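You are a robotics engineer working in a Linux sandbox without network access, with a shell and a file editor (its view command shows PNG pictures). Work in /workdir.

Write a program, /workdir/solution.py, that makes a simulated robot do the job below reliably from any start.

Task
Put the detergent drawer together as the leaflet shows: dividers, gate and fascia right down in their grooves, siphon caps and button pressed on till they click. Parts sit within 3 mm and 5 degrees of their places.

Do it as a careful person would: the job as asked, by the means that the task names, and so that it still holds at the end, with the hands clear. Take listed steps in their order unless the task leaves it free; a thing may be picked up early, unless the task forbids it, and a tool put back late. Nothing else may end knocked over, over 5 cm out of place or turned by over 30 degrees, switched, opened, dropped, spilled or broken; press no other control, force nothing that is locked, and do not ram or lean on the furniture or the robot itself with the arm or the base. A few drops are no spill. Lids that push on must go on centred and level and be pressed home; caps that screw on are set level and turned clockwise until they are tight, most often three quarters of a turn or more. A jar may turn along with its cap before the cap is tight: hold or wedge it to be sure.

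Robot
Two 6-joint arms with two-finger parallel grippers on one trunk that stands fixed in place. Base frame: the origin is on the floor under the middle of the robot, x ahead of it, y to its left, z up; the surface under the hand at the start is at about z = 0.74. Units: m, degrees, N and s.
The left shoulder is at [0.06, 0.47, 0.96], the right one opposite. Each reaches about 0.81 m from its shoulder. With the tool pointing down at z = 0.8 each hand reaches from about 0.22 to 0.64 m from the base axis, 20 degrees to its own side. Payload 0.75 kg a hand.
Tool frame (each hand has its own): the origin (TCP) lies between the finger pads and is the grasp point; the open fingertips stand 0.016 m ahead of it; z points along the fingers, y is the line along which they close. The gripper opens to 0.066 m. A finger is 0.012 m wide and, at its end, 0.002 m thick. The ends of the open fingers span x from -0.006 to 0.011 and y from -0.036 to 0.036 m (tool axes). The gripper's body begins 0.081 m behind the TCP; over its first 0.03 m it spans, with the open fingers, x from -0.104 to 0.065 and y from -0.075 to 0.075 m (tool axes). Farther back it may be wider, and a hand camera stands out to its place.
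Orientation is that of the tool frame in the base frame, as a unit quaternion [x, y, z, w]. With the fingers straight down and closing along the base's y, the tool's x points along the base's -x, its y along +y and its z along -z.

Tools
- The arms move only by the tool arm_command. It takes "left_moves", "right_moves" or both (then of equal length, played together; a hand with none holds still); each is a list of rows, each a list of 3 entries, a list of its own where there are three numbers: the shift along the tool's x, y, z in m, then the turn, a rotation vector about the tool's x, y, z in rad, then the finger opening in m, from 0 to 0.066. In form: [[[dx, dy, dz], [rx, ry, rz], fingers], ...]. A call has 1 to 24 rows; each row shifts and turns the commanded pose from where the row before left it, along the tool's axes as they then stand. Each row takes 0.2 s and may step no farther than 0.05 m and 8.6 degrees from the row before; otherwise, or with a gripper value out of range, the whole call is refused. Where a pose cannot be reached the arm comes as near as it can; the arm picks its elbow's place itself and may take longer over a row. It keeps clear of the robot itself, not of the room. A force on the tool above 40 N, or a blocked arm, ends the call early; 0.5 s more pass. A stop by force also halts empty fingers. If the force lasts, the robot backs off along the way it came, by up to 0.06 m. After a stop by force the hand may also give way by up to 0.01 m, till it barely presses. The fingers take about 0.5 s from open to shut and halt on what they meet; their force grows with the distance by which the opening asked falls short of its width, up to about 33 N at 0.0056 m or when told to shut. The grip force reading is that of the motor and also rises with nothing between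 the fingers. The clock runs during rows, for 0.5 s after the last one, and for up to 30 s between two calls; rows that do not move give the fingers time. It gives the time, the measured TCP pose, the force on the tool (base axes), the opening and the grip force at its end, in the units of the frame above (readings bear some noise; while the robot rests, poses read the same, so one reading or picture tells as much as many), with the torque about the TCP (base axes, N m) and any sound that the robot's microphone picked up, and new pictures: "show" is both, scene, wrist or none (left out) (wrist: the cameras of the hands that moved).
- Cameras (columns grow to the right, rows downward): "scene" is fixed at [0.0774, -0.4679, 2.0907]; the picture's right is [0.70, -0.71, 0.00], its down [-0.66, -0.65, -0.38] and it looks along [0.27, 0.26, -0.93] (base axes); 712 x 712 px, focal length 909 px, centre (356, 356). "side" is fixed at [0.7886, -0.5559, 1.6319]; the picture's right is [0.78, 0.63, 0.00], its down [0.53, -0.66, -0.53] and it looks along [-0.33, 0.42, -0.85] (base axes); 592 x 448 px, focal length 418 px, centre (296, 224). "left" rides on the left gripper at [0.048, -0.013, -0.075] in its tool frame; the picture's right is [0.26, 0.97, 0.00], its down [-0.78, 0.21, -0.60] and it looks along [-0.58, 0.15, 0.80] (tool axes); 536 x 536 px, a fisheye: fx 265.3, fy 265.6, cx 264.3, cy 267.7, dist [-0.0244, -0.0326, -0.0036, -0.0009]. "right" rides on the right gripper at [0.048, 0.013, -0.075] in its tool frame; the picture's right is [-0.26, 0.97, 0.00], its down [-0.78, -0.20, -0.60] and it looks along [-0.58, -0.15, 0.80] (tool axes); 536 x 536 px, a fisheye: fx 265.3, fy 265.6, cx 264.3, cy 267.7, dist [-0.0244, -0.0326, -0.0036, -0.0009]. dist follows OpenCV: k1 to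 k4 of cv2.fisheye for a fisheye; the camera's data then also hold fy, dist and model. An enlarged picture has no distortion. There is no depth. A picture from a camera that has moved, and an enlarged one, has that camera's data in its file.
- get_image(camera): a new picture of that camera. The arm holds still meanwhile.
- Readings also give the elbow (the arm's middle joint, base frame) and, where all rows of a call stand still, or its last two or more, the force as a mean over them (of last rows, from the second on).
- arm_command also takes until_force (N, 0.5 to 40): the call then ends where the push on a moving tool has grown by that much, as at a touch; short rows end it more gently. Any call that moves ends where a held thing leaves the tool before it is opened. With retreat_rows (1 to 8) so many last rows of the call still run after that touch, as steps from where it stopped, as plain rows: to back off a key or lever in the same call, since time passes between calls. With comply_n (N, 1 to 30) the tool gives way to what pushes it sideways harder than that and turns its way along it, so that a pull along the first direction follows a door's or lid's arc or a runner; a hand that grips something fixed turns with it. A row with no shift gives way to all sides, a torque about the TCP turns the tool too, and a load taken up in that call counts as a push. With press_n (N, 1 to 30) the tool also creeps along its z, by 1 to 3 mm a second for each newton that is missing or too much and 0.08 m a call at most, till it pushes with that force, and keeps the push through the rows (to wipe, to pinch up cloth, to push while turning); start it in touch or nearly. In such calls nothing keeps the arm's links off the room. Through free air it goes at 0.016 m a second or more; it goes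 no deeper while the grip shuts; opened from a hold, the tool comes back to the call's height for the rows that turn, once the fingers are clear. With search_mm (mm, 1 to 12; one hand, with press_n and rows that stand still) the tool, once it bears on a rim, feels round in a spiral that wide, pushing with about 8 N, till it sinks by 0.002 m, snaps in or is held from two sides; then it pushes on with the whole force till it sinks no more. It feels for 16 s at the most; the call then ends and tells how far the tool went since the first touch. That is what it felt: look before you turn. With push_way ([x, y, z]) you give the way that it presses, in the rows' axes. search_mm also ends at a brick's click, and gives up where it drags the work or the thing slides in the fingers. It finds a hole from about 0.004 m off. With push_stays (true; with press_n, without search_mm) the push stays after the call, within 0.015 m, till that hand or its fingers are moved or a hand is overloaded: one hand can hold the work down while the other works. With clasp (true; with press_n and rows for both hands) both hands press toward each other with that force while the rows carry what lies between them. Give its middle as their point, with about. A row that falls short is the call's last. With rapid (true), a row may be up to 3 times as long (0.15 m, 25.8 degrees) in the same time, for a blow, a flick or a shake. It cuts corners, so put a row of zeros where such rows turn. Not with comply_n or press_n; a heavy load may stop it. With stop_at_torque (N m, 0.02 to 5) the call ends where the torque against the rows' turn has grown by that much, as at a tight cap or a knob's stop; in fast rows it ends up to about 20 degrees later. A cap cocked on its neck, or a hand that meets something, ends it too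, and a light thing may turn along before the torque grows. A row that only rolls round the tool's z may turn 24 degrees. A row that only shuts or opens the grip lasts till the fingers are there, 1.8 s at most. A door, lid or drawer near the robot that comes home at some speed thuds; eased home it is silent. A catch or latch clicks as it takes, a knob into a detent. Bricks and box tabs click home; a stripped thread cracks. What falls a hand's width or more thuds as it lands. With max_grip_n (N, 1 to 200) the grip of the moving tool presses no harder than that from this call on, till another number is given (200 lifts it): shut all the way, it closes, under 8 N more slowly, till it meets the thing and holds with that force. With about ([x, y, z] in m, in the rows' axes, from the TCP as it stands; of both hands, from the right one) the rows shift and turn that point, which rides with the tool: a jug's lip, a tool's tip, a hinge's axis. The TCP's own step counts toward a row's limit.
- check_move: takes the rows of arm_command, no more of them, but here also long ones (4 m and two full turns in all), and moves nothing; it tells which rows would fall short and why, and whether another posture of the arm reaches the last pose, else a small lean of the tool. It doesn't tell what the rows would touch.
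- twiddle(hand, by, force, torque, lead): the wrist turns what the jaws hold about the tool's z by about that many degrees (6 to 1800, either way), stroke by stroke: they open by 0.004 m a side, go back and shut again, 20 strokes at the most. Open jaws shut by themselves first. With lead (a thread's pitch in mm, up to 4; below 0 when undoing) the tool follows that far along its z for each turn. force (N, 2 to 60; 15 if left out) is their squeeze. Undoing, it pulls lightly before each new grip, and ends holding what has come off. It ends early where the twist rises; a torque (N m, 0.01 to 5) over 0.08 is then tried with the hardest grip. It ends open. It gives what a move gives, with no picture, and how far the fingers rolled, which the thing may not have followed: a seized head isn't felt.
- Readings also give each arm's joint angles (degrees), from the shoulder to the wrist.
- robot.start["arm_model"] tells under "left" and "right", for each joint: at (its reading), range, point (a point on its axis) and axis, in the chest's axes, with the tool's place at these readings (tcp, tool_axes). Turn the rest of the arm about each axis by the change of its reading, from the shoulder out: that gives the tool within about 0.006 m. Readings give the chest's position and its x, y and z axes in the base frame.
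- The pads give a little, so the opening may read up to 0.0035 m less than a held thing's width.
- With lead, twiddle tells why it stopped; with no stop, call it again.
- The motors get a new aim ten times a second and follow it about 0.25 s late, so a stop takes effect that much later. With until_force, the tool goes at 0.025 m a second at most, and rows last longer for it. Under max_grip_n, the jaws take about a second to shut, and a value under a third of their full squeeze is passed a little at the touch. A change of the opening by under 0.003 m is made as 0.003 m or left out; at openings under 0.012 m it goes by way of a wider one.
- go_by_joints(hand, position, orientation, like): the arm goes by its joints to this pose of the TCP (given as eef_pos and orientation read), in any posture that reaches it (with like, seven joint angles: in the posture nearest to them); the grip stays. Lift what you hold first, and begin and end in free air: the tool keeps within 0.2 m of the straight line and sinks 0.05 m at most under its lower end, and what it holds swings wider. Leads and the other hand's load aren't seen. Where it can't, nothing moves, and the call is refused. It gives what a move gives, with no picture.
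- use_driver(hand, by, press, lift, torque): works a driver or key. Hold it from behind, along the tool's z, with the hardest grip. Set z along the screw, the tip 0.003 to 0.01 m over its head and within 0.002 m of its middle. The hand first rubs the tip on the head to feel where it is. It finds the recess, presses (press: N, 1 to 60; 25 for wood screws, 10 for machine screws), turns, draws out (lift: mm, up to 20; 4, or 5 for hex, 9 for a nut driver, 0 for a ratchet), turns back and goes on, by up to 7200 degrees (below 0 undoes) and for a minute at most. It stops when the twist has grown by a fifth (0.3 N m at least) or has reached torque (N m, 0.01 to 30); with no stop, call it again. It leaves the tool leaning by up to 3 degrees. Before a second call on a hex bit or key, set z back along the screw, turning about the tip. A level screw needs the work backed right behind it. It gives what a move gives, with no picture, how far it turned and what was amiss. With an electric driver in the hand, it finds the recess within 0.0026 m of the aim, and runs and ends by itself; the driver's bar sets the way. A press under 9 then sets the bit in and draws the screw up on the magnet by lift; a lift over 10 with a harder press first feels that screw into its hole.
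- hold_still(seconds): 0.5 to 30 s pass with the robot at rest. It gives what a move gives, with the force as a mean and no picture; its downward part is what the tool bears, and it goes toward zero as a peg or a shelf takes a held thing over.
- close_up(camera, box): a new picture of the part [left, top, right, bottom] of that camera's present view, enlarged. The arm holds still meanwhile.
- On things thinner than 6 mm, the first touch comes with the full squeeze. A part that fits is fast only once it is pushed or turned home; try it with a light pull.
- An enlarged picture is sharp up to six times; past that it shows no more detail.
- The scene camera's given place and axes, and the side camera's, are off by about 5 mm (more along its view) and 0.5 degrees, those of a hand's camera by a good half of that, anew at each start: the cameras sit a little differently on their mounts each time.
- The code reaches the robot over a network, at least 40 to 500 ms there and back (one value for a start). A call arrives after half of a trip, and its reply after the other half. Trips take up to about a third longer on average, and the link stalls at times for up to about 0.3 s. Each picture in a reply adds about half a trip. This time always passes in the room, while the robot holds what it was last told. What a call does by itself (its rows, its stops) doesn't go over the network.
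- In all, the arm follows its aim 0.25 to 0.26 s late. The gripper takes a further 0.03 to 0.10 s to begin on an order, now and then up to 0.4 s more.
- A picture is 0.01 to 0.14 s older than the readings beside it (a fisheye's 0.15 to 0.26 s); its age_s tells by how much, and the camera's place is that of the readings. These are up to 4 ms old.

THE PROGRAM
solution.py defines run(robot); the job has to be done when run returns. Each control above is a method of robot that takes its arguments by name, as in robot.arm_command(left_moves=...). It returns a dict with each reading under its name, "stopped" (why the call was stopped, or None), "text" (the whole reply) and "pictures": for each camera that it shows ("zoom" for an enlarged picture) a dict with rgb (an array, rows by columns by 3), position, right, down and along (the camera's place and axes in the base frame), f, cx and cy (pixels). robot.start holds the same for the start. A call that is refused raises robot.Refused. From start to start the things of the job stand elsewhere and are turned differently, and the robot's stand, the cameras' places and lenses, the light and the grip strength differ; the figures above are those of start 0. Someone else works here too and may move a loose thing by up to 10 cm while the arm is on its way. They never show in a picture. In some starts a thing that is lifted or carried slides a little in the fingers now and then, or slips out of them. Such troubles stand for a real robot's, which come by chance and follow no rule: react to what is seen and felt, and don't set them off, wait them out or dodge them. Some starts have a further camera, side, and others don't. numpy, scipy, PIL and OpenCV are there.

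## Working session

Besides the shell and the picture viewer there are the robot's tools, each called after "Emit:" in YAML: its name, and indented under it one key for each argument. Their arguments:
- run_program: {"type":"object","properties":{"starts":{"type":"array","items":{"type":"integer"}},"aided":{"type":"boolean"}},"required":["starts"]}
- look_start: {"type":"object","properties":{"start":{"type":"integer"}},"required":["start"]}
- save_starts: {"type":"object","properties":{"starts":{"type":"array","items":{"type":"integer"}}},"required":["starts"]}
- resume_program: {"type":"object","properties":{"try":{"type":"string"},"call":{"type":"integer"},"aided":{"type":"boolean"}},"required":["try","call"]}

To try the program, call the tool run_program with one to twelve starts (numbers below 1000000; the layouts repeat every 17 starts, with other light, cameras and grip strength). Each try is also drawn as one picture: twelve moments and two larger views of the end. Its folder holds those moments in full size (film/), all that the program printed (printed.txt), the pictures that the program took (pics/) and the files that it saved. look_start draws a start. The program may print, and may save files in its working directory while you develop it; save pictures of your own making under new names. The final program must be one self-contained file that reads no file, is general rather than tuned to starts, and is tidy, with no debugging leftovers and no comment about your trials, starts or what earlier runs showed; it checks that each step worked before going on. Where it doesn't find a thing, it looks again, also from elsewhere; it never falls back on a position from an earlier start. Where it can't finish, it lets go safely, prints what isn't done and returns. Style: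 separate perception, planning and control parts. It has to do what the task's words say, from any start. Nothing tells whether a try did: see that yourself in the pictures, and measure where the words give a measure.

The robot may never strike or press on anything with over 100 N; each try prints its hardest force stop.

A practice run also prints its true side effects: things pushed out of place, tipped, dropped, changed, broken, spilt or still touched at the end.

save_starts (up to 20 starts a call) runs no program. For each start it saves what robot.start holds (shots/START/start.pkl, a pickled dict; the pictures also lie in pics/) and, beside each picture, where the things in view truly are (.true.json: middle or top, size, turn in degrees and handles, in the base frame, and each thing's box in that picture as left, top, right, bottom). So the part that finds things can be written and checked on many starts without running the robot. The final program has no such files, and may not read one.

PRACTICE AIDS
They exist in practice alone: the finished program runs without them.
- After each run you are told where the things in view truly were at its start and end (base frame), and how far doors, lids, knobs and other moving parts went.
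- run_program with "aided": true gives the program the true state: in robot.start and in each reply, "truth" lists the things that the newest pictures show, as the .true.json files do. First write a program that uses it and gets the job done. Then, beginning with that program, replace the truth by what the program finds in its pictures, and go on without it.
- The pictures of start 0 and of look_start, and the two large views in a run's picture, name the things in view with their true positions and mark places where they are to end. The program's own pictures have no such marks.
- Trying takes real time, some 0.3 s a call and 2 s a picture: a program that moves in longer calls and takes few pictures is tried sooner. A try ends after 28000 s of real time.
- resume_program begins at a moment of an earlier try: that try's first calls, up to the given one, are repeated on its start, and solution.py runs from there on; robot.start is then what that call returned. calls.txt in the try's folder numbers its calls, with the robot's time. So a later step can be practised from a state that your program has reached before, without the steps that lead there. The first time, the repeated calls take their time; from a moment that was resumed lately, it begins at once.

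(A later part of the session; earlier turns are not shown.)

```bash
cd /workdir && cat src/30_edges.py src/35_calibration.py
```

```text
# ======================================================================================
# Perception: fitting shapes to the edges in pictures
# ======================================================================================

TONES = ("other", "white", "blue", "green", "orange", "grey", "wood", "peg", "hole", "robot")
TONE = {name: i for i, name in enumerate(TONES)}
LIGHTNESS = np.array([0.33, 0.95, 0.45, 0.40, 0.50, 0.33, 0.62, 0.33, np.nan, np.nan])


class Frame:
    """A pose relative to a parent frame (or the room), with how well it is known."""

    def __init__(self, T, parent=None, spread=None):
        self.T, self.parent = T.copy(), parent
        self.expected, self.information = None, None
        if spread is not None:
            self.expect(spread)

    def expect(self, spread, T=None):
        """Lets fits move the frame; spread is in mm and degrees along its own axes."""
        if T is not None:
            self.T = T.copy()
        sigma = np.asarray(spread, float) * np.repeat([MM, np.radians(1)], 3)
        self.expected, self.information = self.T.copy(), np.diag(sigma ** -2.0)

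    def world(self):
        return self.T if self.parent is None else self.parent.world() @ self.T

    def chain(self):
        return [self] + (self.parent.chain() if self.parent else [])


class Body:
    """Solids that ride on a frame."""

    def __init__(self, solids, frame):
        self.solids, self.frame = solids, frame


class View:
    """One undistorted picture, and the frame of the camera that took it."""

    def __init__(self, picture, frame):
        self.frame, self.f = frame, picture["f"]
        self.centre = np.array([picture["cx"], picture["cy"]]) - 0.5
        self.rgb = picture["rgb"]
        self.image = cv2.GaussianBlur(self.rgb.astype(np.float32), (0, 0), 0.7)
        self.size = np.array(self.rgb.shape[1::-1])
        self.blockers = []

    def project(self, points):
        local = apply(inverse(self.frame.world()), points)
        return local[..., :2] / np.maximum(local[..., 2:], 1e-3) * self.f + self.centre

    def rays(self, pixels):
        plane = (np.asarray(pixels, float) - self.centre) / self.f
        local = np.concatenate([plane, np.ones(plane.shape[:-1] + (1,))], -1)
        return unit(local) @ self.frame.world()[:3, :3].T

    def contains(self, pixels, margin=2):
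        return ((pixels >= margin) & (pixels <= self.size - 1 - margin)).all(-1)

    def sample(self, pixels, image=None):
        image = self.image if image is None else image
        grid = pixels.reshape(len(pixels), -1, 2).astype(np.float32)
        values = cv2.remap(image, grid[..., 0], grid[..., 1], cv2.INTER_LINEAR,
                           borderMode=cv2.BORDER_REPLICATE)
        return values.reshape(pixels.shape[:-1] + image.shape[2:])


def cast(bodies, origin, rays):
    """What each ray meets first: distance, tone, surface normal and the body's index."""
    depth = np.full(len(rays), np.inf)
    tone, owner = np.zeros(len(rays), int), np.full(len(rays), -1)
    normal = np.tile(Z, (len(rays), 1))
    for index, body in enumerate(bodies):
        T = body.frame.world()
        local_origin, local_rays = apply(inverse(T), origin), rays @ T[:3, :3]
        for solid in body.solids:
            towards = solid.centre - local_origin
            slack = towards @ towards - solid.radius ** 2
            close = np.flatnonzero(local_rays @ towards >= np.sqrt(slack) if slack > 0
                                   else np.ones(len(rays), bool))
            if not len(close):
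                continue
            t, face = solid.cast(local_origin, local_rays[close])
            nearer = t < depth[close]
            hit = close[nearer]
            depth[hit], tone[hit], owner[hit] = t[nearer], TONE[solid.tone], index
            normal[hit] = solid.normals[face[nearer]] @ T[:3, :3].T
    return depth, tone, normal, owner


def tone_match(tone, colours):
    """How well colours (..., 3) suit the tones of their rows, from 0 to 1."""
    r, g, b = np.moveaxis(colours + 6.0, -1, 0)

    def above(value, low, high):
        return np.clip((value - low) / (high - low), 0, 1)

    blue = above(b / r, 1.15, 1.5)
    green = above(g / np.maximum(r, b), 1.08, 1.3)
    orange = above(r / g, 1.5, 1.8) * above(r / b, 2.4, 3.2)
    plain = 1 - np.maximum(np.maximum(blue, green), orange)
    pale = above(b / r, 0.55, 0.75)
    by_tone = {"blue": blue, "green": green, "orange": orange, "grey": plain * pale,
               "white": plain * (0.3 + 0.7 * pale) * above(g, 35, 70),
               "wood": plain * (1 - above(b / r, 0.72, 0.9))}
    match = np.ones(r.shape)
    for name, value in by_tone.items():
        rows = tone == TONE[name]
        match[rows] = value[rows]
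    return match


class Edges:
    """Points on the edges of a body that a view should show, and what the view has there."""

    def __init__(self, view, body, bodies, spacing, reach):
        self.view, self.body = view, body
        self._choose_points(spacing)
        if len(self.points):
            self._keep_visible([b for b in bodies if b is not body] + view.blockers, reach)
        if len(self.points):
            self._read_profiles(reach)

    def _choose_points(self, spacing):
        view, T = self.view, self.body.frame.world()
        eye = apply(inverse(T), view.frame.world()[:3, 3])
        ends, source = [], []
        for number, solid in enumerate(self.body.solids):
            facing = (solid.normals @ eye > solid.offsets)[solid.edge_faces]
            pair = solid.normals[solid.edge_faces]
            sharp = (pair[:, 0] * pair[:, 1]).sum(1) < 0.85
            shown = np.flatnonzero((facing[:, 0] != facing[:, 1]) | (facing.all(1) & sharp))
            ends.append(solid.corners[solid.edges[shown]])
            source.append(np.c_[np.full(len(shown), number), shown])
        ends, source = np.concatenate(ends), np.concatenate(source)
        pixels = view.project(apply(T, ends))
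        length = np.minimum(norm(pixels[:, 1] - pixels[:, 0], axis=1), 2500)
        counts = np.round(np.where(length > 2.5, np.maximum(length / spacing, 1), 0)).astype(int)
        edge = np.repeat(np.arange(len(ends)), counts)
        rank = np.arange(len(edge)) - np.repeat(np.cumsum(counts) - counts, counts)
        self.share, self.source = (rank + 0.5) / counts[edge], source[edge]
        along = ends[edge, 1] - ends[edge, 0]
        self.points = ends[edge, 0] + self.share[:, None] * along
        self.weight = np.minimum(length[edge] / counts[edge] / spacing, 1.0)
        self.pixels = view.project(apply(T, self.points))
        tangent = unit(view.project(apply(T, self.points + 1e-4 * unit(along))) - self.pixels)
        self.normal = np.c_[-tangent[:, 1], tangent[:, 0]]
        ahead = apply(inverse(view.frame.world()) @ T, self.points)[:, 2] > 0.02
        self._keep(view.contains(self.pixels, 4) & ahead)

    def _keep(self, rows):
        for name in ("points", "pixels", "normal", "weight", "share", "source"):
            setattr(self, name, getattr(self, name)[rows])

    def _keep_visible(self, others, reach):
        view, count = self.view, len(self.points)
        eye = view.frame.world()[:3, 3]
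        distance = norm(apply(self.body.frame.world(), self.points) - eye, axis=1)
        sides = np.concatenate([self.pixels - 0.25 * self.normal, self.pixels + 0.25 * self.normal])
        depth, tone, normal, owner = (a.reshape((2, count) + a.shape[1:]) for a in
                                      cast([self.body] + others, eye, view.rays(sides)))
        slack = np.maximum(0.4 * MM, 3 * distance / view.f)
        seen = (depth > distance - slack).all(0) & (owner == 0).any(0)
        step = (depth.max(0) > distance + 3 * slack)
        crease = (normal[0] * normal[1]).sum(1) < 0.85
        keep = seen & (step | crease | (tone[0] != tone[1])) & (tone != TONE["robot"]).all(0)
        shade = LIGHTNESS[tone] * (0.6 + 0.4 * np.clip(normal[..., 2], 0, 1))
        contrast = np.nan_to_num(np.log(shade[1] / shade[0]))
        self._keep(keep)
        self.tones = tone[:, keep]
        self.polarity = np.where(np.abs(contrast) > 0.4, np.sign(contrast), 0)[keep]
        outline = self.tones[0] != self.tones[1]
        self.weight = self.weight * np.where(outline, 1.0, 0.5)
        self.outline = outline

    def _read_profiles(self, reach):
        view = self.view
        self.pitch = max(1.0, reach / 16)
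        image = view.image if self.pitch < 1.5 else cv2.GaussianBlur(view.image, (0, 0), 0.5 * self.pitch)
        count = int(np.ceil(reach / self.pitch)) + 2
        offsets = np.arange(-count, count + 1) * self.pitch
        line = self.pixels[:, None] + offsets[:, None] * self.normal[:, None]
        tangent = np.c_[self.normal[:, 1], -self.normal[:, 0]][:, None] * 1.5 * self.pitch
        back, middle, ahead = (view.sample(line + k * tangent, image) for k in (-1, 0, 1))
        colours = (back + middle + ahead) / 3
        level = colours.mean(2)
        scale = 25.0 + (level[:, 1:-3] + level[:, 3:-1]) / 2
        change = (colours[:, 3:-1] - colours[:, 1:-3]) / scale[..., None]
        lengthwise = norm((ahead - back)[:, 2:-2], axis=2) / scale / 1.5
        strength = np.maximum(norm(change, axis=2) - 1.5 * lengthwise, 0)
        wrong_way = change.sum(2) * self.polarity[:, None] < 0
        suits = (tone_match(self.tones[0], colours[:, :-4]) * tone_match(self.tones[1], colours[:, 4:]))
        for side, beyond in ((0, colours[:, 4:]), (1, colours[:, :-4])):
            vivid = np.isin(self.tones[side], [TONE[t] for t in ("blue", "green", "orange")]) & self.outline
            suits *= 1 - 0.8 * vivid[:, None] * tone_match(self.tones[side], beyond) ** 2 * (self.pitch > 1.5)
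            wrong_way[vivid] = False
        slope = norm(colours[:, 3:-1] - colours[:, 1:-3], axis=2)
        left, centre, right = slope[:, :-2], slope[:, 1:-1], slope[:, 2:]
        peak = (centre > left) & (centre >= right)
        fine = 0.5 * (left - right) / np.minimum(left - 2 * centre + right, -1e-6)
        quality = strength ** 2 / (strength ** 2 + 0.12 ** 2) * (0.1 + 0.9 * suits)
        quality = (quality * np.where(wrong_way, 0.1, 1) * view.contains(line[:, 2:-2]))[:, 1:-1] * peak
        best = np.argsort(-quality, axis=1)[:, :5]
        self.quality = np.take_along_axis(quality, best, 1)
        self.found = np.take_along_axis(offsets[3:-3] + self.pitch * np.clip(fine, -0.5, 0.5), best, 1)

    def offsets(self, T=None):
        """How far the points now lie, along their normals, from where they were laid out."""
        T = self.body.frame.world() if T is None else T
        return ((self.view.project(apply(T, self.points)) - self.pixels) * self.normal).sum(1)

    def pull(self, sigma):
        """For each point: how far its edge is away in pixels, and how much that is to be trusted."""
        miss = self.found - self.offsets()[:, None]
        belief = self.quality * np.exp(-0.5 * (miss / sigma) ** 2)
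        total = belief.sum(1) + 1e-9
        return (belief * miss).sum(1) / total, self.weight * total / (total + 0.15)

    def support(self, sigma=1.0):
        """For each point, from 0 to 1, how clearly the picture has an edge right there."""
        miss = self.found - self.offsets()[:, None]
        return (self.quality * np.exp(-0.5 * (miss / sigma) ** 2)).max(1)

    def jacobian(self, frame):
        """Change of the offsets with a nudge of the frame."""
        sign = (frame in self.body.frame.chain()) - (frame in self.view.frame.chain())
        if not sign:
            return np.zeros((len(self.points), 6))
        camera, F = self.view.frame.world(), frame.world()
        world = apply(self.body.frame.world(), self.points)
        local = apply(inverse(camera), world)
        depth = np.maximum(local[:, 2:], 1e-3)
        gradient = np.c_[self.normal, -(self.normal * local[:, :2]).sum(1, keepdims=True) / depth]
        gradient = (gradient * self.view.f / depth) @ camera[:3, :3].T @ F[:3, :3]
        return sign * np.c_[gradient, np.cross(apply(inverse(F), world), gradient)]


def lay_out(views, targets, others, spacing, reach):
    """Edges of all targets in all views; reach is in metres at the target."""
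    result = []
    for view, body in itertools.product(views, targets):
        eye = view.frame.world()[:3, 3]
        distance = norm(apply(body.frame.world(), body.solids[0].centre) - eye)
        pixels = float(np.clip(reach * view.f / distance, 4, 110))
        edges = Edges(view, body, list(targets) + list(others), spacing, pixels)
        if len(edges.points):
            edges.reach = pixels
            result.append(edges)
    return result


def settle(groups, frames, shares):
    """Gauss-Newton steps that draw the edges onto what was found, over a shrinking range."""
    size = 6 * len(frames)
    information = np.zeros((size, size))
    for share in shares:
        information, gradient = np.zeros((size, size)), np.zeros(size)
        for edges in groups:
            sigma = max(share * edges.reach, 0.9 * edges.pitch)
            miss, trust = edges.pull(sigma)
            J = np.hstack([edges.jacobian(frame) for frame in frames])
            trust = trust / (sigma ** 2 * max(1.0, trust.sum() / 60))
            information += (J * trust[:, None]).T @ J
            gradient += J.T @ (trust * miss)
        for k, frame in enumerate(frames):
            block = slice(6 * k, 6 * k + 6)
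            information[block, block] += frame.information
            gradient[block] -= frame.information @ difference(frame.expected, frame.T)
        for frame, step in zip(frames, np.linalg.solve(information, gradient).reshape(-1, 6)):
            frame.T = nudged(frame.T, step)
    return information


def fit(views, targets, frames, others=(), reach=0.004):
    """Moves the frames till the targets' edges lie on those of the views, coarse to fine."""
    reaches = [reach]
    while reaches[-1] > 0.0011:
        reaches.append(reaches[-1] / 2.5)
    for r in reaches:
        groups = lay_out(views, targets, others, 7 if r == reaches[-1] else 11, r)
        information = settle(groups, frames, (0.5, 0.5, 0.4, 0.3, 0.25, 0.2, 0.15, 0.15))
    return Fit(groups, frames, information)


class Fit:
    """The outcome of a fit."""

    def __init__(self, groups, frames, information):
        self.groups, self.frames = groups, frames
        self.covariance = np.linalg.inv(information)

    def amount(self, body):
        return sum(g.weight.sum() for g in self.groups if g.body is body)

    def score(self, body):
        """The share of the body's expected edges that the pictures bear out."""
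        met = sum((g.weight * g.support(1.2 * g.pitch)).sum() for g in self.groups if g.body is body)
        return met / (self.amount(body) + 3)

    def spread(self, frame):
        k = 6 * self.frames.index(frame)
        return np.sqrt(np.diag(self.covariance)[k:k + 6]) / np.repeat([MM, np.radians(1)], 3)
class Calibration:
    """Learns where a tool truly is, given its readings, from what its camera sees.

    The error is a sum of joint offsets, offsets fixed in the room and in the tool, a part that
    drifts as the posture changes, and play, which any small move may change.
    """

    STEADY = np.r_[np.radians([1.0, 1.2, 1.5, 3.0, 3.0, 3.0]), np.full(3, 0.008), np.radians([0.7] * 3),
                   np.full(3, 0.003), np.radians([0.7] * 3)]
    DRIFT = np.r_[np.full(3, 0.0018), np.radians([0.6] * 3)]
    PLAY = np.r_[np.full(3, 0.0006), np.radians([0.3] * 3)]

    def __init__(self, kinematics, q):
        self.kinematics, self.q = kinematics, q
        self.state = np.zeros(30)
        self.covariance = np.diag(np.r_[self.STEADY, self.DRIFT, self.PLAY] ** 2)

    def _fading(self, q):
        way = np.degrees(norm(q - self.q))
        return np.r_[np.ones(18), np.full(6, np.exp(-way / 60)), np.full(6, np.exp(-way / 1.5))]

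    def _basis(self, q):
        R = self.kinematics.forward(q)[:3, :3]
        room = np.kron(np.eye(2), R.T)
        J = self.kinematics.jacobian(q)
        return np.hstack([J, room, np.eye(6), room, room])

    def error(self, q):
        return self._basis(q) @ (self.state * self._fading(q))

    def true_pose(self, q):
        return nudged(self.kinematics.forward(q), self.error(q))

    def joints_for(self, T):
        """The joint readings at which the tool truly stands at T."""
        q = self.kinematics.solve(T)
        for _ in range(5):
            q = self.kinematics.solve(T @ inverse(nudged(np.eye(4), self.error(q))))
        return q

    def move_to(self, q):
        fading = self._fading(q)
        fresh = np.r_[np.zeros(18), self.DRIFT, self.PLAY] ** 2 * (1 - fading ** 2)
        self.state = self.state * fading
        self.covariance = self.covariance * np.outer(fading, fading) + np.diag(fresh)
        self.q = q

    def uncertainty(self):
        A = self._basis(self.q)
        return A @ self.covariance @ A.T

    def learn(self, T, covariance):
        """Takes in a fit of the tool's pose that began from this calibration's own belief."""
        A, prior = self._basis(self.q), self.uncertainty()
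        gain = self.covariance @ A.T @ np.linalg.inv(prior)
        self.state = self.state + gain @ (difference(self.kinematics.forward(self.q), T) - A @ self.state)
        self.covariance = self.covariance - 0.97 * gain @ (prior - covariance) @ gain.T
```

```bash
cd /workdir && cat src/60_arm.py tools/dev.py tools/devlog.py tools/mont.py exp/base.py exp/e5.py
```

```text
# ======================================================================================
# Control: one arm
# ======================================================================================

class Friction:
    """Learns by how much each joint sags from its command and trails it when it moves."""

    def __init__(self):
        self.sag = np.radians([0.0, 0.35, 0.0, 0.1, 0.25, 0.0])
        self.drag = np.radians([0.1, 0.8, 0.6, 0.25, 0.3, 0.25])
        self.covariance = np.tile(np.diag(np.radians([0.3, 0.15]) ** 2), (6, 1, 1))

    def doubt(self, degrees):
        self.covariance[:, 0, 0] += np.radians(degrees) ** 2
        self.covariance[:, 1, 1] += np.radians(degrees / 4) ** 2

    def command(self, q, way):
        return q - self.sag + way * self.drag

    def learn(self, command, q, way):
        for j in np.flatnonzero(np.abs(way) > 0.99):
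            row, P = np.array([1.0, -way[j]]), self.covariance[j]
            gain = P @ row / (row @ P @ row + np.radians(0.07) ** 2)
            step = gain * (q[j] - command[j] - self.sag[j] + way[j] * self.drag[j])
            self.sag[j] += step[0]
            self.drag[j] = np.clip(self.drag[j] + step[1], 0, np.radians(1.8))
            self.covariance[j] = P - np.outer(gain, row @ P)


class Arm:
    """Moves one tool to true poses, through its calibration and against its friction."""

    def __init__(self, robot, side):
        self.robot, self.side = robot, side
        start = robot.start
        self.kinematics = Kinematics(start["arm_model"][side], np.array(start["chest position"]))
        self.q = self.kinematics.solve(self._read_pose(start))
        self.calibration = Calibration(self.kinematics, self.q)
        self.friction = Friction()
        self.command = self.kinematics.forward(self.q)
        self.opening = self.width = start[side + "_width"]
        self.force, self.reply = np.zeros(3), start

    def _read_pose(self, reply):
        R = Rotation.from_quat(reply[self.side + "_orientation"]).as_matrix()
        return pose(reply[self.side + "_eef_pos"], R)

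    def note(self, reading):
        self.q = self.kinematics.solve(reading)
        self.calibration.move_to(self.q)

    def tool(self):
        return self.calibration.true_pose(self.q)

    def _send(self, commands, **options):
        """Plays joint commands as rows; tells whether they ran to their end."""
        rows, ends = [], []
        for q in commands:
            start, goal = ends[-1] if ends else self.command, self.kinematics.forward(q)
            distance, angle = gap(start, goal)
            count = int(max(distance / 0.048, angle / 8.3)) + 1
            for k in range(count):
                end = between(start, goal, (k + 1) / count)
                step = difference(ends[-1] if ends else self.command, end)
                rows.append([step[:3].tolist(), step[3:].tolist(), self.opening])
                ends.append(end)
        for first in range(0, len(rows), 24):
            self.reply = self.robot.arm_command(**{self.side + "_moves": rows[first:first + 24]}, **options)
            self.command = ends[min(first + 24, len(rows)) - 1]
            self.width = self.reply[self.side + "_width"]
            self.force = np.array(self.reply[self.side + "_wrist_force"])
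            self.note(self._read_pose(self.reply))
            if self.reply["stopped"]:
                self.command = self.kinematics.forward(self.friction.command(self.q, 0))
                self.friction.doubt(0.7)
                return False
        return True

    def follow(self, path, free=True, **options):
        """Goes through joint postures, one a row, and then takes the strain off the joints."""
        start, path = self.q, np.array(path)
        steps = np.diff(np.vstack([start, path]), axis=0) * len(path)
        ways = np.clip(steps / np.radians(0.06), -1, 1)
        commands = [self.friction.command(start, 0.7 * ways[0])]
        commands += [self.friction.command(q, way) for q, way in zip(path, ways)]
        strained = commands[-1]
        done = self._send(commands + [strained] * 2 + [self.friction.command(path[-1], 0)], **options)
        self.friction.doubt(0.03 + 0.004 * np.degrees(norm(self.q - start)))
        if done and free:
            self.friction.learn(strained, self.q, ways[-1])
        return done

    def line(self, goal, speed=0.06, free=True, **options):
        """Takes the tool along a straight line, at about this speed."""
        start = self.tool()
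        distance, angle = gap(start, goal)
        count = int(max(distance, np.radians(angle) * 0.25) / (0.2 * speed)) + 1
        path = [self.calibration.joints_for(between(start, goal, (k + 1) / count)) for k in range(count)]
        return self.follow(path, free, **options)
import glob, json, os, sys, pickle
import numpy as np, cv2
np.set_printoptions(precision=3,suppress=True,linewidth=170)
def load_src(upto='99'):
    g={'__name__':'sol'}
    for f in sorted(glob.glob('/workdir/src/*.py')):
        if os.path.basename(f)[:2]<=upto: exec(compile(open(f).read(),f,'exec'),g)
    g.pop('__name__');return g
def pic(path):
    d=json.load(open(path[:-4]+'.json'));d['rgb']=cv2.imread(path)[:,:,::-1].copy();d['path']=path
    return d
def campose(p):
    T=np.eye(4);R=np.c_[p['right'],p['down'],p['along']];u,_,v=np.linalg.svd(R);T[:3,:3]=u@v;T[:3,3]=p['position'];return T
def draw(view,groups,scale=1,crop=None):
    im=cv2.resize(view.rgb[:,:,::-1],None,fx=scale,fy=scale,interpolation=cv2.INTER_CUBIC)
    for g in groups:
        if g.view is not view: continue
        T=g.body.frame.world();px=view.project(g.points@T[:3,:3].T+T[:3,3]);s=g.support(1.2*g.pitch)
        for p,q in zip(px,s):
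            c=(0,200,0) if q>0.4 else (0,0,255)
            cv2.circle(im,tuple(int(v) for v in ((p+0.5)*scale-0.5)*16),int(16*max(1,scale*0.6)),c,-1,cv2.LINE_AA,4)
    return im
def readlog(run):
    out=[];f=open(run+'/log.pkl','rb')
    while True:
        try: out.append(pickle.load(f))
        except EOFError: return out
sys.path.insert(0,'/workdir/tools')
from mont import mont
import pickle as _pickle, time as _time
np.set_printoptions(precision=2,suppress=True,linewidth=170)
U=np.repeat([MM,np.radians(1)],3)
class Log:
    def __init__(s,robot):
        s.r=robot;s.start=robot.start;s.Refused=robot.Refused;s.f=open('log.pkl','wb');s.n=0
        s.dump('start',{},robot.start)
    def dump(s,name,kw,r):
        d=dict(r);d['pictures']={k:{a:b for a,b in v.items() if a!='rgb'} for k,v in r.get('pictures',{}).items()}
        _pickle.dump((name,kw,d,_time.time()),s.f);s.f.flush()
    def __getattr__(s,name):
        def f(**kw):
            r=getattr(s.r,name)(**kw);s.n+=1;s.dump(name,kw,r)
            return r
        return f
import sys, cv2, numpy as np
def mont(ims, cols, out, size=None):
    ims=[cv2.imread(i) if isinstance(i,str) else i for i in ims]
    if size: ims=[cv2.resize(i,(size,int(size*i.shape[0]/i.shape[1])),interpolation=cv2.INTER_AREA) for i in ims]
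    h=max(i.shape[0] for i in ims); w=max(i.shape[1] for i in ims)
    rows=(len(ims)+cols-1)//cols
    M=np.zeros((rows*h,cols*w,3),np.uint8)
    for k,i in enumerate(ims):
        M[k//cols*h:k//cols*h+i.shape[0],k%cols*w:k%cols*w+i.shape[1]]=i
    cv2.imwrite(out,M)
if __name__=='__main__':
    mont(sys.argv[4:],int(sys.argv[2]),sys.argv[1],int(sys.argv[3]) or None)
import numpy as np, cv2, pickle, time
from scipy.spatial.transform import Rotation as Rot
np.set_printoptions(precision=4,suppress=True,linewidth=160)
def T_(p=(0,0,0),R=np.eye(3)):
    T=np.eye(4);T[:3,:3]=R;T[:3,3]=p;return T
def inv(T):
    return T_(-T[:3,:3].T@T[:3,3],T[:3,:3].T)
def rv(v): return Rot.from_rotvec(v).as_matrix()
def Rz(a): return rv([0,0,np.radians(a)])
def Ry(a): return rv([0,np.radians(a),0])
def Rx(a): return rv([np.radians(a),0,0])
def logR(R): return Rot.from_matrix(R).as_rotvec()
DOWN=np.diag([-1.,1,-1])
class Log:
    def __init__(s,robot):
        s.r=robot;s.start=robot.start;s.Refused=robot.Refused;s.f=open('log.pkl','wb');s.n=0;s.last=robot.start
        s.dump('start',{},robot.start)
    def dump(s,name,kw,r):
        d=dict(r);d['pictures']={k:{a:b for a,b in v.items() if a!='rgb'} for k,v in r.get('pictures',{}).items()}
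        pickle.dump((name,kw,d,time.time()),s.f);s.f.flush()
    def __getattr__(s,name):
        def f(**kw):
            r=getattr(s.r,name)(**kw);s.dump(name,kw,r)
            if 'left_eef_pos' in r: s.last=r
            return r
        return f
class Hand:
    def __init__(s,robot,side):
        s.robot=robot;s.side=side;s.cmd=s.read();s.w=robot.start[side+'_width']
    def read(s):
        r=s.robot.last
        return T_(r[s.side+'_eef_pos'],Rot.from_quat(r[s.side+'_orientation']).as_matrix())
    def rows(s,T,step=0.04,ang=8,n=1):
        d=T[:3,3]-s.cmd[:3,3];w=logR(s.cmd[:3,:3].T@T[:3,:3])
        n=int(max(n,np.ceil(np.linalg.norm(d)/step),np.ceil(np.degrees(np.linalg.norm(w))/ang)))
        out=[];R=s.cmd[:3,:3]
        for i in range(n):
            out.append([list(map(float,R.T@d/n)),list(map(float,w/n)),s.w]);R=R@rv(w/n)
        return out
    def go(s,T,w=None,n=1,step=0.04,hold=0,**kw):
        if w is not None: s.w=w
        rows=s.rows(T,n=n,step=step)+[[[0,0,0],[0,0,0],s.w]]*hold
        for i in range(0,len(rows),24):
            r=s.robot.arm_command(**{s.side+'_moves':rows[i:i+24]},**kw)
        s.cmd=T.copy()
        return r
    def err(s,T=None):
        T=s.cmd if T is None else T
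        M=s.read()
        return np.r_[(M[:3,3]-T[:3,3])*1000,np.degrees(logR(M[:3,:3]@T[:3,:3].T))].round(2)
def campose(p): return T_(p['position'],np.c_[p['right'],p['down'],p['along']])
def fish(cam,xy):
    xy=np.atleast_2d(xy);r=np.linalg.norm(xy,axis=1,keepdims=True)+1e-12;t=np.arctan(r);k=cam['dist']
    td=t*(1+k[0]*t**2+k[1]*t**4+k[2]*t**6+k[3]*t**8)
    return xy/r*td*[cam['f'],cam['fy']]+[cam['cx'],cam['cy']]
def zoom_at(robot,H,P,rad):
    cam=robot.start['pictures'][H.side];s=robot.start
    X=inv(T_(s[H.side+'_eef_pos'],Rot.from_quat(s[H.side+'_orientation']).as_matrix()))@campose(cam)
    C=H.read()@X;q=(inv(C)@np.r_[P,1])[:3]
    c=fish(cam,q[:2]/q[2])[0];h=max(45,265*rad/np.linalg.norm(q))
    box=[int(np.clip(v,0,536)) for v in (c[0]-h,c[1]-h,c[0]+h,c[1]+h)]
    return robot.close_up(camera=H.side,box=box)
def view(robot,H,P,yaw,tilt,dist,rad,ang=18):
    R=Rz(yaw)@Ry(-tilt)@DOWN
    sy=0.013 if H.side=='right' else -0.013
    d=np.array([-np.sin(np.radians(ang)),0,np.cos(np.radians(ang))])
    p=np.array(P)-R@(np.array([0.048,sy,-0.075])+d*dist)
    H.go(T_(p,R),hold=4)
    r=zoom_at(robot,H,P,rad)
    return r
DOWN=np.diag([-1.,1,-1])
def run(robot):
    robot=Log(robot);A=Arm(robot,'right')
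    T0=pose((0.42,-0.12,0.86),rot(Z,10)@rot(Y,-15)@DOWN)
    A.line(T0,0.15);rng=np.random.default_rng(0)
    for i in range(26):
        s=[3,3,0.7,0.7,10,0.7][i%6] 
        G=nudged(T0 if s>5 else A.tool(),rng.normal(size=6)*U*[s,s,s,s/5,s/5,s/5]);o=[]
        for k in range(4):
            A.line(G,0.02);o.append(gap(A.tool(),G))
            if k==0: e=np.degrees(A.q-A.kinematics.solve(G))
        print(s,' '.join(f'{a*1000:.1f}/{b:.2f}' for a,b in o),e,np.degrees(A.friction.drag) if i%5==0 else '')
```

```bash
cd /workdir && cat exp/m_drawer3.py exp/m_drawer.py exp/m_parts.py exp/m_parts2.py exp/m_finger.py tools/pfit.py
```

```text
import sys;sys.path[:0]=['/workdir/tools','/workdir/exp']
from pfit import *
from m_drawer import drawer as d0
P,fr=pickle.load(open('exp/drawer.pkl','rb'))
P.update(W=58,t=3,fl=3,g=1.75,ro=4.25,gm=3.1,rd=4,rh=48,mh=3,pr=4.5,pr2=3.3,pc=2,ph=33,fw=63,ft=2.4,fh=48,fc=2,fch=4,fx=0,ftt=1.2,bh=4)
def drawer(p):
    p=dict(p);p['rt']=p['ro']-p['g'];p['mt']=p['ro']-p['gm']
    S=d0(p);L=p['L'];x=-L+p['fx']
    for i,s in ((3,-1),(10,1)):
        S[i]=box((x,x+p['ft']),(s*p['W'],s*p['fw']),(0,p['fh']-p['fch']))+box((x+p['ft']/2-p['ftt']/2,x+p['ft']/2+p['ftt']/2),(s*p['W'],s*(p['fw']-p['fc'])),(p['fh'],))
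    return S
files=sorted(glob.glob('runs/005_start3/pics/*zoom.png'))
views=stations(files)
body=Body([Solid(s,'white') for s in drawer(P)],Frame(flat_pose(0.459,-0.142,0.74,178)))
frames=list(dict.fromkeys(v.frame for v in views))
for f,(e,T) in zip(frames,fr):
    f.T=T;vs=[v for v in views if v.frame is f]
    s=multifit(vs,body,f,n=16 if len(vs)==1 else 2,amp=(3,3,3,1,1,1),reach=0.005)
free=[k for k in P if k not in('L','H','rt','mt')]
P,groups=pfit(views,body,drawer,P,free,'white',frames,rounds=(0.001,0.001,0.0006),sig=1)
pickle.dump((P,[(f.expected,f.T) for f in frames]),open('exp/drawer2.pkl','wb'))
def crop(k,pt,r=70,sc=3):
    v=views[k];c=v.project(apply(body.frame.T,np.array(pt)*MM)).astype(int);c=np.clip(c,r,536-r)
    a=draw(v,groups,sc)[(c[1]-r)*sc:(c[1]+r)*sc,(c[0]-r)*sc:(c[0]+r)*sc];return a
mont([crop(25,(-114,60,45)),crop(2,(-114,60,40),50,4),crop(6,(-114,60,40),50,4),crop(23,(75,28,25)),crop(24,(-112,0,40)),crop(22,(1,28,25))],3,'view/a.png')
import sys;sys.path.insert(0,'/workdir/tools')
from dev import *
globals().update(load_src('39'))
P=dict(L=115,W=60,H=48,t=2.5,fl=3,g=1.9,rt=2,rd=4,rh=47,gm=2.8,mt=1.3,mh=4,xa=-37,xb=39,xg=-12,yl=0,p1=1,p2=77,py=30,pr=4,pr2=2.8,ph=33,pc=1.2,br=6.5,bh=5,sx=100,sy=-28,sa=8,sb=10,si=4.5,sj=6.5,sh=47,fw=63,ft=2,fh=47)
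def ribs(p,place):
    out=[]
    for s in (-1,1):
        a=[(u*s,d,z) for u in (p['g'],p['g']+p['rt']) for d in (0,p['rd']) for z in (p['fl'],p['rh']-p['mh'])]
        b=[(u*s,d,p['rh']-p['mh']) for u in (p['g'],p['g']+p['rt']) for d in (0,p['rd'])]+[(u*s,d,p['rh']) for u in (p['gm'],p['gm']+p['mt']) for d in (0,p['rd'])]
        out+=[[place(*q) for q in a],[place(*q) for q in b]]
    return out
def drawer(p):
    L,W,H,t=p['L'],p['W'],p['H'],p['t']
    S=[box((-L,L),(-W,W),(0,p['fl']))]
    for s in (-1,1):
        S+=[box((-L,L),(s*W,s*(W-t)),(p['fl'],H)),box((s*L,s*(L-t)),(t-W,W-t),(p['fl'],H)),box((-L,-L+p['ft']),(s*W,s*p['fw']),(0,p['fh']))]
        S+=ribs(p,lambda u,d,z:(s*(L-t-d),p['yl']+u,z))
    for x,s in ((p['xa'],1),(p['xb'],1),(p['xg'],-1)): S+=ribs(p,lambda u,d,z:(x+u,s*(W-t-d),z))
    for x in (p['p1'],p['p2']):
        S+=[lathe([(p['pr'],p['bh']),(p['pr'],p['ph']-p['pc']),(p['pr2'],p['ph'])],x,p['py']),lathe([(p['br'],p['fl']),(p['br'],p['bh'])],x,p['py'])]
    x,y=p['sx'],p['sy']
    for s in (-1,1):
        S+=[box((x+s*p['si'],x+s*p['sa']),(y-p['sb'],y+p['sb']),(p['fl'],p['sh'])),box((x-p['si'],x+p['si']),(y+s*p['sj'],y+s*p['sb']),(p['fl'],p['sh']))]
    return S
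if __name__=='__main__':
    files=sorted(glob.glob('runs/005_start3/pics/*zoom.png'))
    body=Body([Solid(s,'white') for s in drawer(P)],Frame(flat_pose(0.459,-0.142,0.74,178)))
    ims=[]
    for k in (2,3,5,6,7,10,11,14,15,17,19,20):
        p=pic(files[k]);v=View(p,Frame(campose(p),spread=(8,8,8,4,4,4)))
        r=fit([v],[body],[v.frame],reach=0.012)
        print(k,round(r.score(body),2),difference(v.frame.expected,v.frame.T)/np.repeat([MM,np.radians(1)],3))
        ims.append(draw(v,r.groups))
    mont(ims,4,'view/a.png',400)
import sys;sys.path[:0]=['/workdir/tools','/workdir/exp']
from pfit import *
files=sorted(glob.glob('runs/006_start3/pics/*zoom.png'))
def ribs(p,place):
    out=[]
    for s in (-1,1):
        a=[(u*s,d,z) for u in (1.75,4.3) for d in (0,4) for z in (0,41)]+[(u*s,d,44) for u in (3.1,4.3) for d in (0,4)]
        out+=[[place(*q) for q in a]]
    return out
def longd(p):
    S=[box((-p['L'],p['L']),(-p['t'],p['t']),(0,p['H']))]
    for x,s in ((p['xa'],1),(p['xb'],1),(p['xg'],-1)): S+=ribs(p,lambda u,d,z:(x+u,s*(p['t']+d),z))
    return S
def cover(p):
    S=[box((-75,75),(-p['W'],p['W']),(p['z0'],p['z1'])),box((-p['hl'],p['hl']),(p['hy']-p['ht'],p['hy']+p['ht']),(p['z1'],p['H']))]
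    for x in (p['xa'],p['xb']): S.append(lathe([(p['r'],p['z1']-0.5),(p['r'],p['z1']+0.05)],x,p['y']))
    return S
def rr(a,b,r,z):
    return [(sx*(a-r+r*np.cos(t)),sy*(b-r+r*np.sin(t)),z) for sx in(-1,1) for sy in(-1,1) for t in (0,np.pi/4,np.pi/2)]
def button(p):
    r=p['r']
    head=rr(8-0.7*r,11-0.7*r,0.3*r,p['z1'])+rr(8,11,r,p['z1']+0.7*r)+rr(8,11,r,p['H']-0.7*r)+rr(8-0.7*r,11-0.7*r,0.3*r,p['H'])
    return [head,box((-p['a'],p['a']),(-p['b'],p['b']),(p['c'],p['z1']))+box((-p['a']+p['c2'],p['a']-p['c2']),(-p['b']+p['c2'],p['b']-p['c2']),(0,))]
def cap(p): return [lathe([(p['r'],0),(p['r'],p['H']-p['c']),(p['r2'],p['H'])])]
def fascia(p):
    r=p['r'];pts=[(x,sy*(75-r+r*np.cos(t)),35+sz*(35-r+r*np.sin(t))) for x in (-p['t'],0) for sy in (-1,1) for sz in (-1,1) for t in np.linspace(0,np.pi/2,5)]
    S=[pts,box((0,p['sd']),(-p['sl'],p['sl']),(p['s0'],p['s1']))]
    for s in (-1,1):
        S+=[box((0,p['d1']),(s*p['y1'],s*p['y2']),(p['c0'],p['c1'])),box((p['d0'],p['d1']),(s*p['y0'],s*p['y1']),(p['c0'],p['c1']))]
    S.append(box((-p['t']-0.05,-p['t']+1),(-p['gl'],p['gl']),(p['g0'],p['g1'])))
    return S
def gate(p):
    return [box((-p['t'],p['t']),(-p['W'],p['W']),(p['c'],p['H']))+box((-p['t'],p['t']),(-p['W']+p['c2'],p['W']-p['c2']),(0,)),box((-p['t'],p['t']),(-p['w'],p['w']),(p['H'],54))]
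def short(p): return gate(p)[:1]
def job(name,fn,P,fixed,tones,T,idx,init,n=14,amp=(6,6,6,2,2,2),reach=0.008):
    views=stations([files[i] for i in idx]);tn=lambda i: tones if isinstance(tones,str) else tones[i]
    body=Body([Solid(s,tn(i)) for i,s in enumerate(fn(P))],Frame(T))
    frames=list(dict.fromkeys(v.frame for v in views));free=[k for k in P if k not in fixed]
    print(name)
    for f in frames: f.T=nudged(f.T,np.array(init)*U)
    for it in range(2):
        for f in frames: multifit([v for v in views if v.frame is f],body,f,n=n,amp=np.array(amp)/(1+2*it),reach=reach/(1+it))
        P,groups=pfit(views,body,fn,P,free,tones,frames,rounds=(0.003,0.002,0.001) if it==0 else (0.0015,0.001,0.001),quiet=it==0)
    for f in frames: print('  ',difference(f.expected,f.T)/U)
    return [draw(v,groups) for v in views]
ims=[]
w=sys.argv[1]
if 'l' in w: ims+=job('long',longd,dict(L=111.5,t=1.5,H=44,xa=-36,xb=38,xg=-10),['H'],'white',flat_pose(.556,-.439,.749,-91),[0,1,3,4,5,6],[0,0,-6,1,-1,4])[:3]
if 'c' in w: ims+=job('cover',cover,dict(W=29,z0=5,z1=8,hl=20,hy=0,ht=2.5,H=21,xa=-55,xb=55,y=0,r=11),['H'],['blue','blue','hole','hole'],flat_pose(.476,-.437,.749,-91),[0,2,5,7],[0,0,-6,1,-1,4])[::3]
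if 'f' in w: ims+=job('fascia',fascia,dict(r=6,t=12,sd=3,sl=50,s0=48,s1=51,d0=3.6,d1=7,y0=59,y1=63.6,y2=67,c0=0,c1=44,gl=40,g0=20,g1=40),[],['white']*6+['hole'],flat_pose(.556,.274,.74,97)@pose((.0025,0,0)),[14,15,16,17,18,19],[0,0,0,0,0,0],n=30,reach=0.012)
if 'g' in w:
    ims+=job('gate',gate,dict(t=1.5,W=26.5,H=42,w=10,c=1,c2=1),[],'blue',flat_pose(.425,.084,.749,-90),[20,21],[0]*6,n=30)
    ims+=job('short',short,dict(t=1.5,W=26.5,H=44,w=10,c=1,c2=1),['H','w'],'grey',flat_pose(.535,.117,.749,-90),[22],[0]*6,n=30)
mont(ims,3,'view/a.png',480)
import sys;sys.path[:0]=['/workdir/tools','/workdir/exp']
sys.argv=['','']
src=open('exp/m_parts.py').read().replace("mont(ims,3,'view/a.png',480)","");exec(src)
def lying(c,yaw,h,axis):
    return pose(c,rot(Z,yaw)@rot(axis,90))@pose((0,0,-h/2))
def best(name,fn,P,fixed,tone,cands,idx):
    views=stations([files[i] for i in idx]);res=[]
    for T in cands:
        body=Body([Solid(s,tone) for s in fn(P)],Frame(T));v=views[0];v.frame.T=nudged(v.frame.expected,np.array([0,2,-5,1,-1,5])*U)
        res.append(multifit([v],body,v.frame,n=10,reach=0.012))
    print(np.round(res,2));return job(name,fn,P,fixed,tone,cands[int(np.argmax(res))],idx,[0,0,-5,0,-1,5],n=25,reach=0.012)
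P=dict(r=1.5,z1=12,H=26,a=4,b=6,c=1,c2=1)
ims+=best('button',button,P,['H'],'orange',[lying((.445,-.557,.757),-63+k*90,.026,Y) for k in range(4)],[8,9,10])
ims+=best('cap',cap,dict(r=8,H=40,c=1.5,r2=6.5),['H'],'green',[lying((.356,-.342,.757),-94+k*90,.04,Y) for k in range(4)],[11,12])
def sboard(p):
    S=[box((-125,125),(-120,120),(p['z0'],p['h']))]
    for x in (p['x1'],p['x2']):
        for s in (-1,1): S.append(box((x-p['l'],x+p['l']),(p['y']+s*p['g'],p['y']+s*p['w']),(p['h'],p['hh'])))
    for x in (p['p1'],p['p2']): S.append(lathe([(p['r'],p['h']),(p['r'],p['ph'])],x,p['py'],12))
    S.append(box((p['bx']-p['b'],p['bx']+p['b']),(p['by']-p['b'],p['by']+p['b']),(p['h'],p['bh'])))
    return S
ims+=job('sb',sboard,dict(z0=0,h=9,x1=-70,x2=70,l=18,y=85,g=1.8,w=10,hh=19,p1=-70,p2=-10,py=-70,r=3.5,ph=19,bx=70,by=-70,b=15,bh=22),['z0','h'],['wood']+['peg']*7,flat_pose(.471,-.437,.74,-91),[0,2,3,5,7,13],[0,0,-5,0,-1,5],n=20,reach=0.015)[1::2]
mont(ims,4,'view/a.png',400)
import sys;sys.path[:0]=['/workdir/tools','/workdir/exp']
from pfit import *
files=sorted(glob.glob('runs/007_start1/pics/*zoom.png'));log=readlog('runs/007_start1')
Z_=[];last=None
for n,kw,r,t in log:
    if 'right_eef_pos' in r: last=r
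    if n=='close_up': Z_.append((kw,last))
def finger(p,s):
    return [[(x,s*y,16) for x in (p['x0'],p['x1']) for y in (p['y0'],p['y1'])]+[(x,s*y,-44) for x in (p['X0'],p['X1']) for y in (p['Y0'],p['Y1'])]]
P=dict(x0=-6,x1=6,y0=0,y1=2,X0=-27,X1=27,Y0=0,Y1=22);free=list(P)
pairs=[];mounts={}
for side in ('right','left'):
    st=log[0][2];Xc=inverse(pose(st[side+'_eef_pos'],Rotation.from_quat(st[side+'_orientation']).as_matrix()))@campose(st['pictures'][side])
    cam=mounts[side]=Frame(Xc,spread=(3,3,3,.3,.3,.3))
    for f,(kw,r) in zip(files,Z_):
        if kw['camera']==side and kw['box'][0]==160:
            v=View(pic(f),cam);w=r[side+'_width'];print(w,end=' ')
            pairs.append((v,[(s,Frame(pose((0,s*w/2,0)))) for s in (-1,1)]))
frames=list(mounts.values());P0=dict(P);P=dict(P)
for reach in (0.005,0.004,0.002,0.001,0.001):
    groups=[]
    for v,fs in pairs:
        B=[Body([Solid(finger(P,s)[0],'peg')],f) for s,f in fs]
        for b,(s,f) in zip(B,fs): b.s=s
        groups+=lay_out([v],B,[],5,reach)
    for g in groups:
        keep=g.outline&(g.points[:,2]>-0.025);g.weight=g.weight*keep
        ix=g.body.solids[0].edges[g.source[:,1]]
        def pts(p):
            V=np.array(finger(p,g.body.s)[0])*MM;return V[ix[:,0]]*(1-g.share[:,None])+V[ix[:,1]]*g.share[:,None]
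        g.dP=np.stack([(pts({**P,k:P[k]+.01})-pts(P))/.01 for k in free],-1)
    n=12;N=n+len(free)
    for share in (.5,.4,.3,.2,.15,.1):
        H=np.zeros((N,N));G=np.zeros(N)
        for g in groups:
            s=max(share*g.reach,.9*g.pitch);miss,tr=g.pull(s)
            J=np.hstack([g.jacobian(f) for f in frames]+[np.einsum('ni,nik->nk',g.jacobian(g.body.frame)[:,:3],g.dP)])
            tr=tr/s**2/4;H+=(J*tr[:,None]).T@J;G+=J.T@(tr*miss)
        for k,f in enumerate(frames):
            b=slice(6*k,6*k+6);H[b,b]+=f.information;G[b]-=f.information@difference(f.expected,f.T)
        for k,nm in enumerate(free):
            sg=0.05 if nm=='x0' else 3;H[n+k,n+k]+=1/sg**2;G[n+k]-=(P[nm]-P0[nm])/sg**2
        d=np.linalg.solve(H,G)
        for k,f in enumerate(frames): f.T=nudged(f.T,d[6*k:6*k+6])
        for k,nm in enumerate(free): P[nm]+=d[n+k]
        for g in groups: g.points=g.points+g.dP@d[n:]
sd=np.sqrt(np.diag(np.linalg.inv(H)))
print(' '.join(f'{k}={P[k]:.2f}({s:.2f})' for k,s in zip(free,sd[n:])))
for k,f in enumerate(frames): print(f.expected[:3,3],(f.T[:3,3]-f.expected[:3,3])/MM,difference(f.expected,f.T)/U,sd[6*k:6*k+6]/U)
mont([draw(pairs[k][0],groups) for k in (0,2,4,5,8,9)],3,'view/a.png',440)
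from dev import *
globals().update(load_src('39'))
U=np.repeat([MM,np.radians(1)],3)
def stations(files,spread=(10,10,10,4,4,4)):
    views=[];last=None
    for f in files:
        p=pic(f);T=campose(p)
        if last is None or gap(last.expected,T)[0]>0.003: last=Frame(T,spread=spread)
        views.append(View(p,last))
    return views
def pfit(views,body,fn,P,free,tones,frames,rounds=(0.002,0.0015,0.001,0.001),others=(),sig=2.0,quiet=False):
    P=dict(P);P0=dict(P)
    tn=lambda i: tones if isinstance(tones,str) else tones[i]
    for reach in rounds:
        body.solids=[Solid(s,tn(i)) for i,s in enumerate(fn(P))]
        groups=lay_out(views,[body],others,5,reach)
        def pts(g,S):
            V=[np.array(s)*MM for s in S];off=np.cumsum([0]+[len(v) for v in V]);V=np.concatenate(V)
            if not hasattr(g,'ix'): g.ix=np.array([body.solids[a].edges[b]+off[a] for a,b in g.source])
            return V[g.ix[:,0]]*(1-g.share[:,None])+V[g.ix[:,1]]*g.share[:,None]
        S0=fn(P);Sk=[fn({**P,k:P[k]+0.01}) for k in free]
        for g in groups:
            b=pts(g,S0);g.dP=np.stack([(pts(g,s)-b)/0.01 for s in Sk],-1) if free else np.zeros(b.shape+(0,))
        n=6*len(frames);N=n+len(free)
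        for share in (0.5,0.4,0.3,0.2,0.15,0.1,0.1):
            H=np.zeros((N,N));G=np.zeros(N)
            for g in groups:
                s=max(share*g.reach,0.9*g.pitch);miss,tr=g.pull(s)
                Jb=g.jacobian(body.frame)[:,:3]
                J=np.hstack([g.jacobian(f) for f in frames]+[np.einsum('ni,nik->nk',Jb,g.dP)])
                tr=tr/s**2/4;H+=(J*tr[:,None]).T@J;G+=J.T@(tr*miss)
            for k,f in enumerate(frames):
                b=slice(6*k,6*k+6);H[b,b]+=f.information;G[b]-=f.information@difference(f.expected,f.T)
            for k,nm in enumerate(free): H[n+k,n+k]+=1/sig**2;G[n+k]-=(P[nm]-P0[nm])/sig**2
            d=np.linalg.solve(H,G)
            for k,f in enumerate(frames): f.T=nudged(f.T,d[6*k:6*k+6])
            for k,nm in enumerate(free): P[nm]+=d[n+k]
            for g in groups: g.points=g.points+g.dP@d[n:]
    sd=np.sqrt(np.diag(np.linalg.inv(H)))[n:]
    if not quiet:
        print(' '.join(f'{k}={P[k]:.2f}({s:.2f})' for k,s in zip(free,sd)))
        print('scores',[round(float((g.weight*g.support(1.2)).sum()/g.weight.sum()),2) for g in groups])
    return P,groups
def multifit(vs,body,fr,n=12,reach=0.008,amp=(8,8,8,2,2,2),others=()):
    rng=np.random.default_rng(0);T0=fr.T.copy();best=None
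    for i in range(n):
        fr.T=nudged(T0,rng.normal(size=6)*U*amp*(i>0))
        try: r=fit(vs,[body],[fr],others,reach=reach)
        except Exception as e: continue
        s=r.score(body)*r.amount(body)**0.3
        if best is None or s>best[0]: best=(s,fr.T.copy(),r.score(body))
    fr.T=best[1];return best[2]
```

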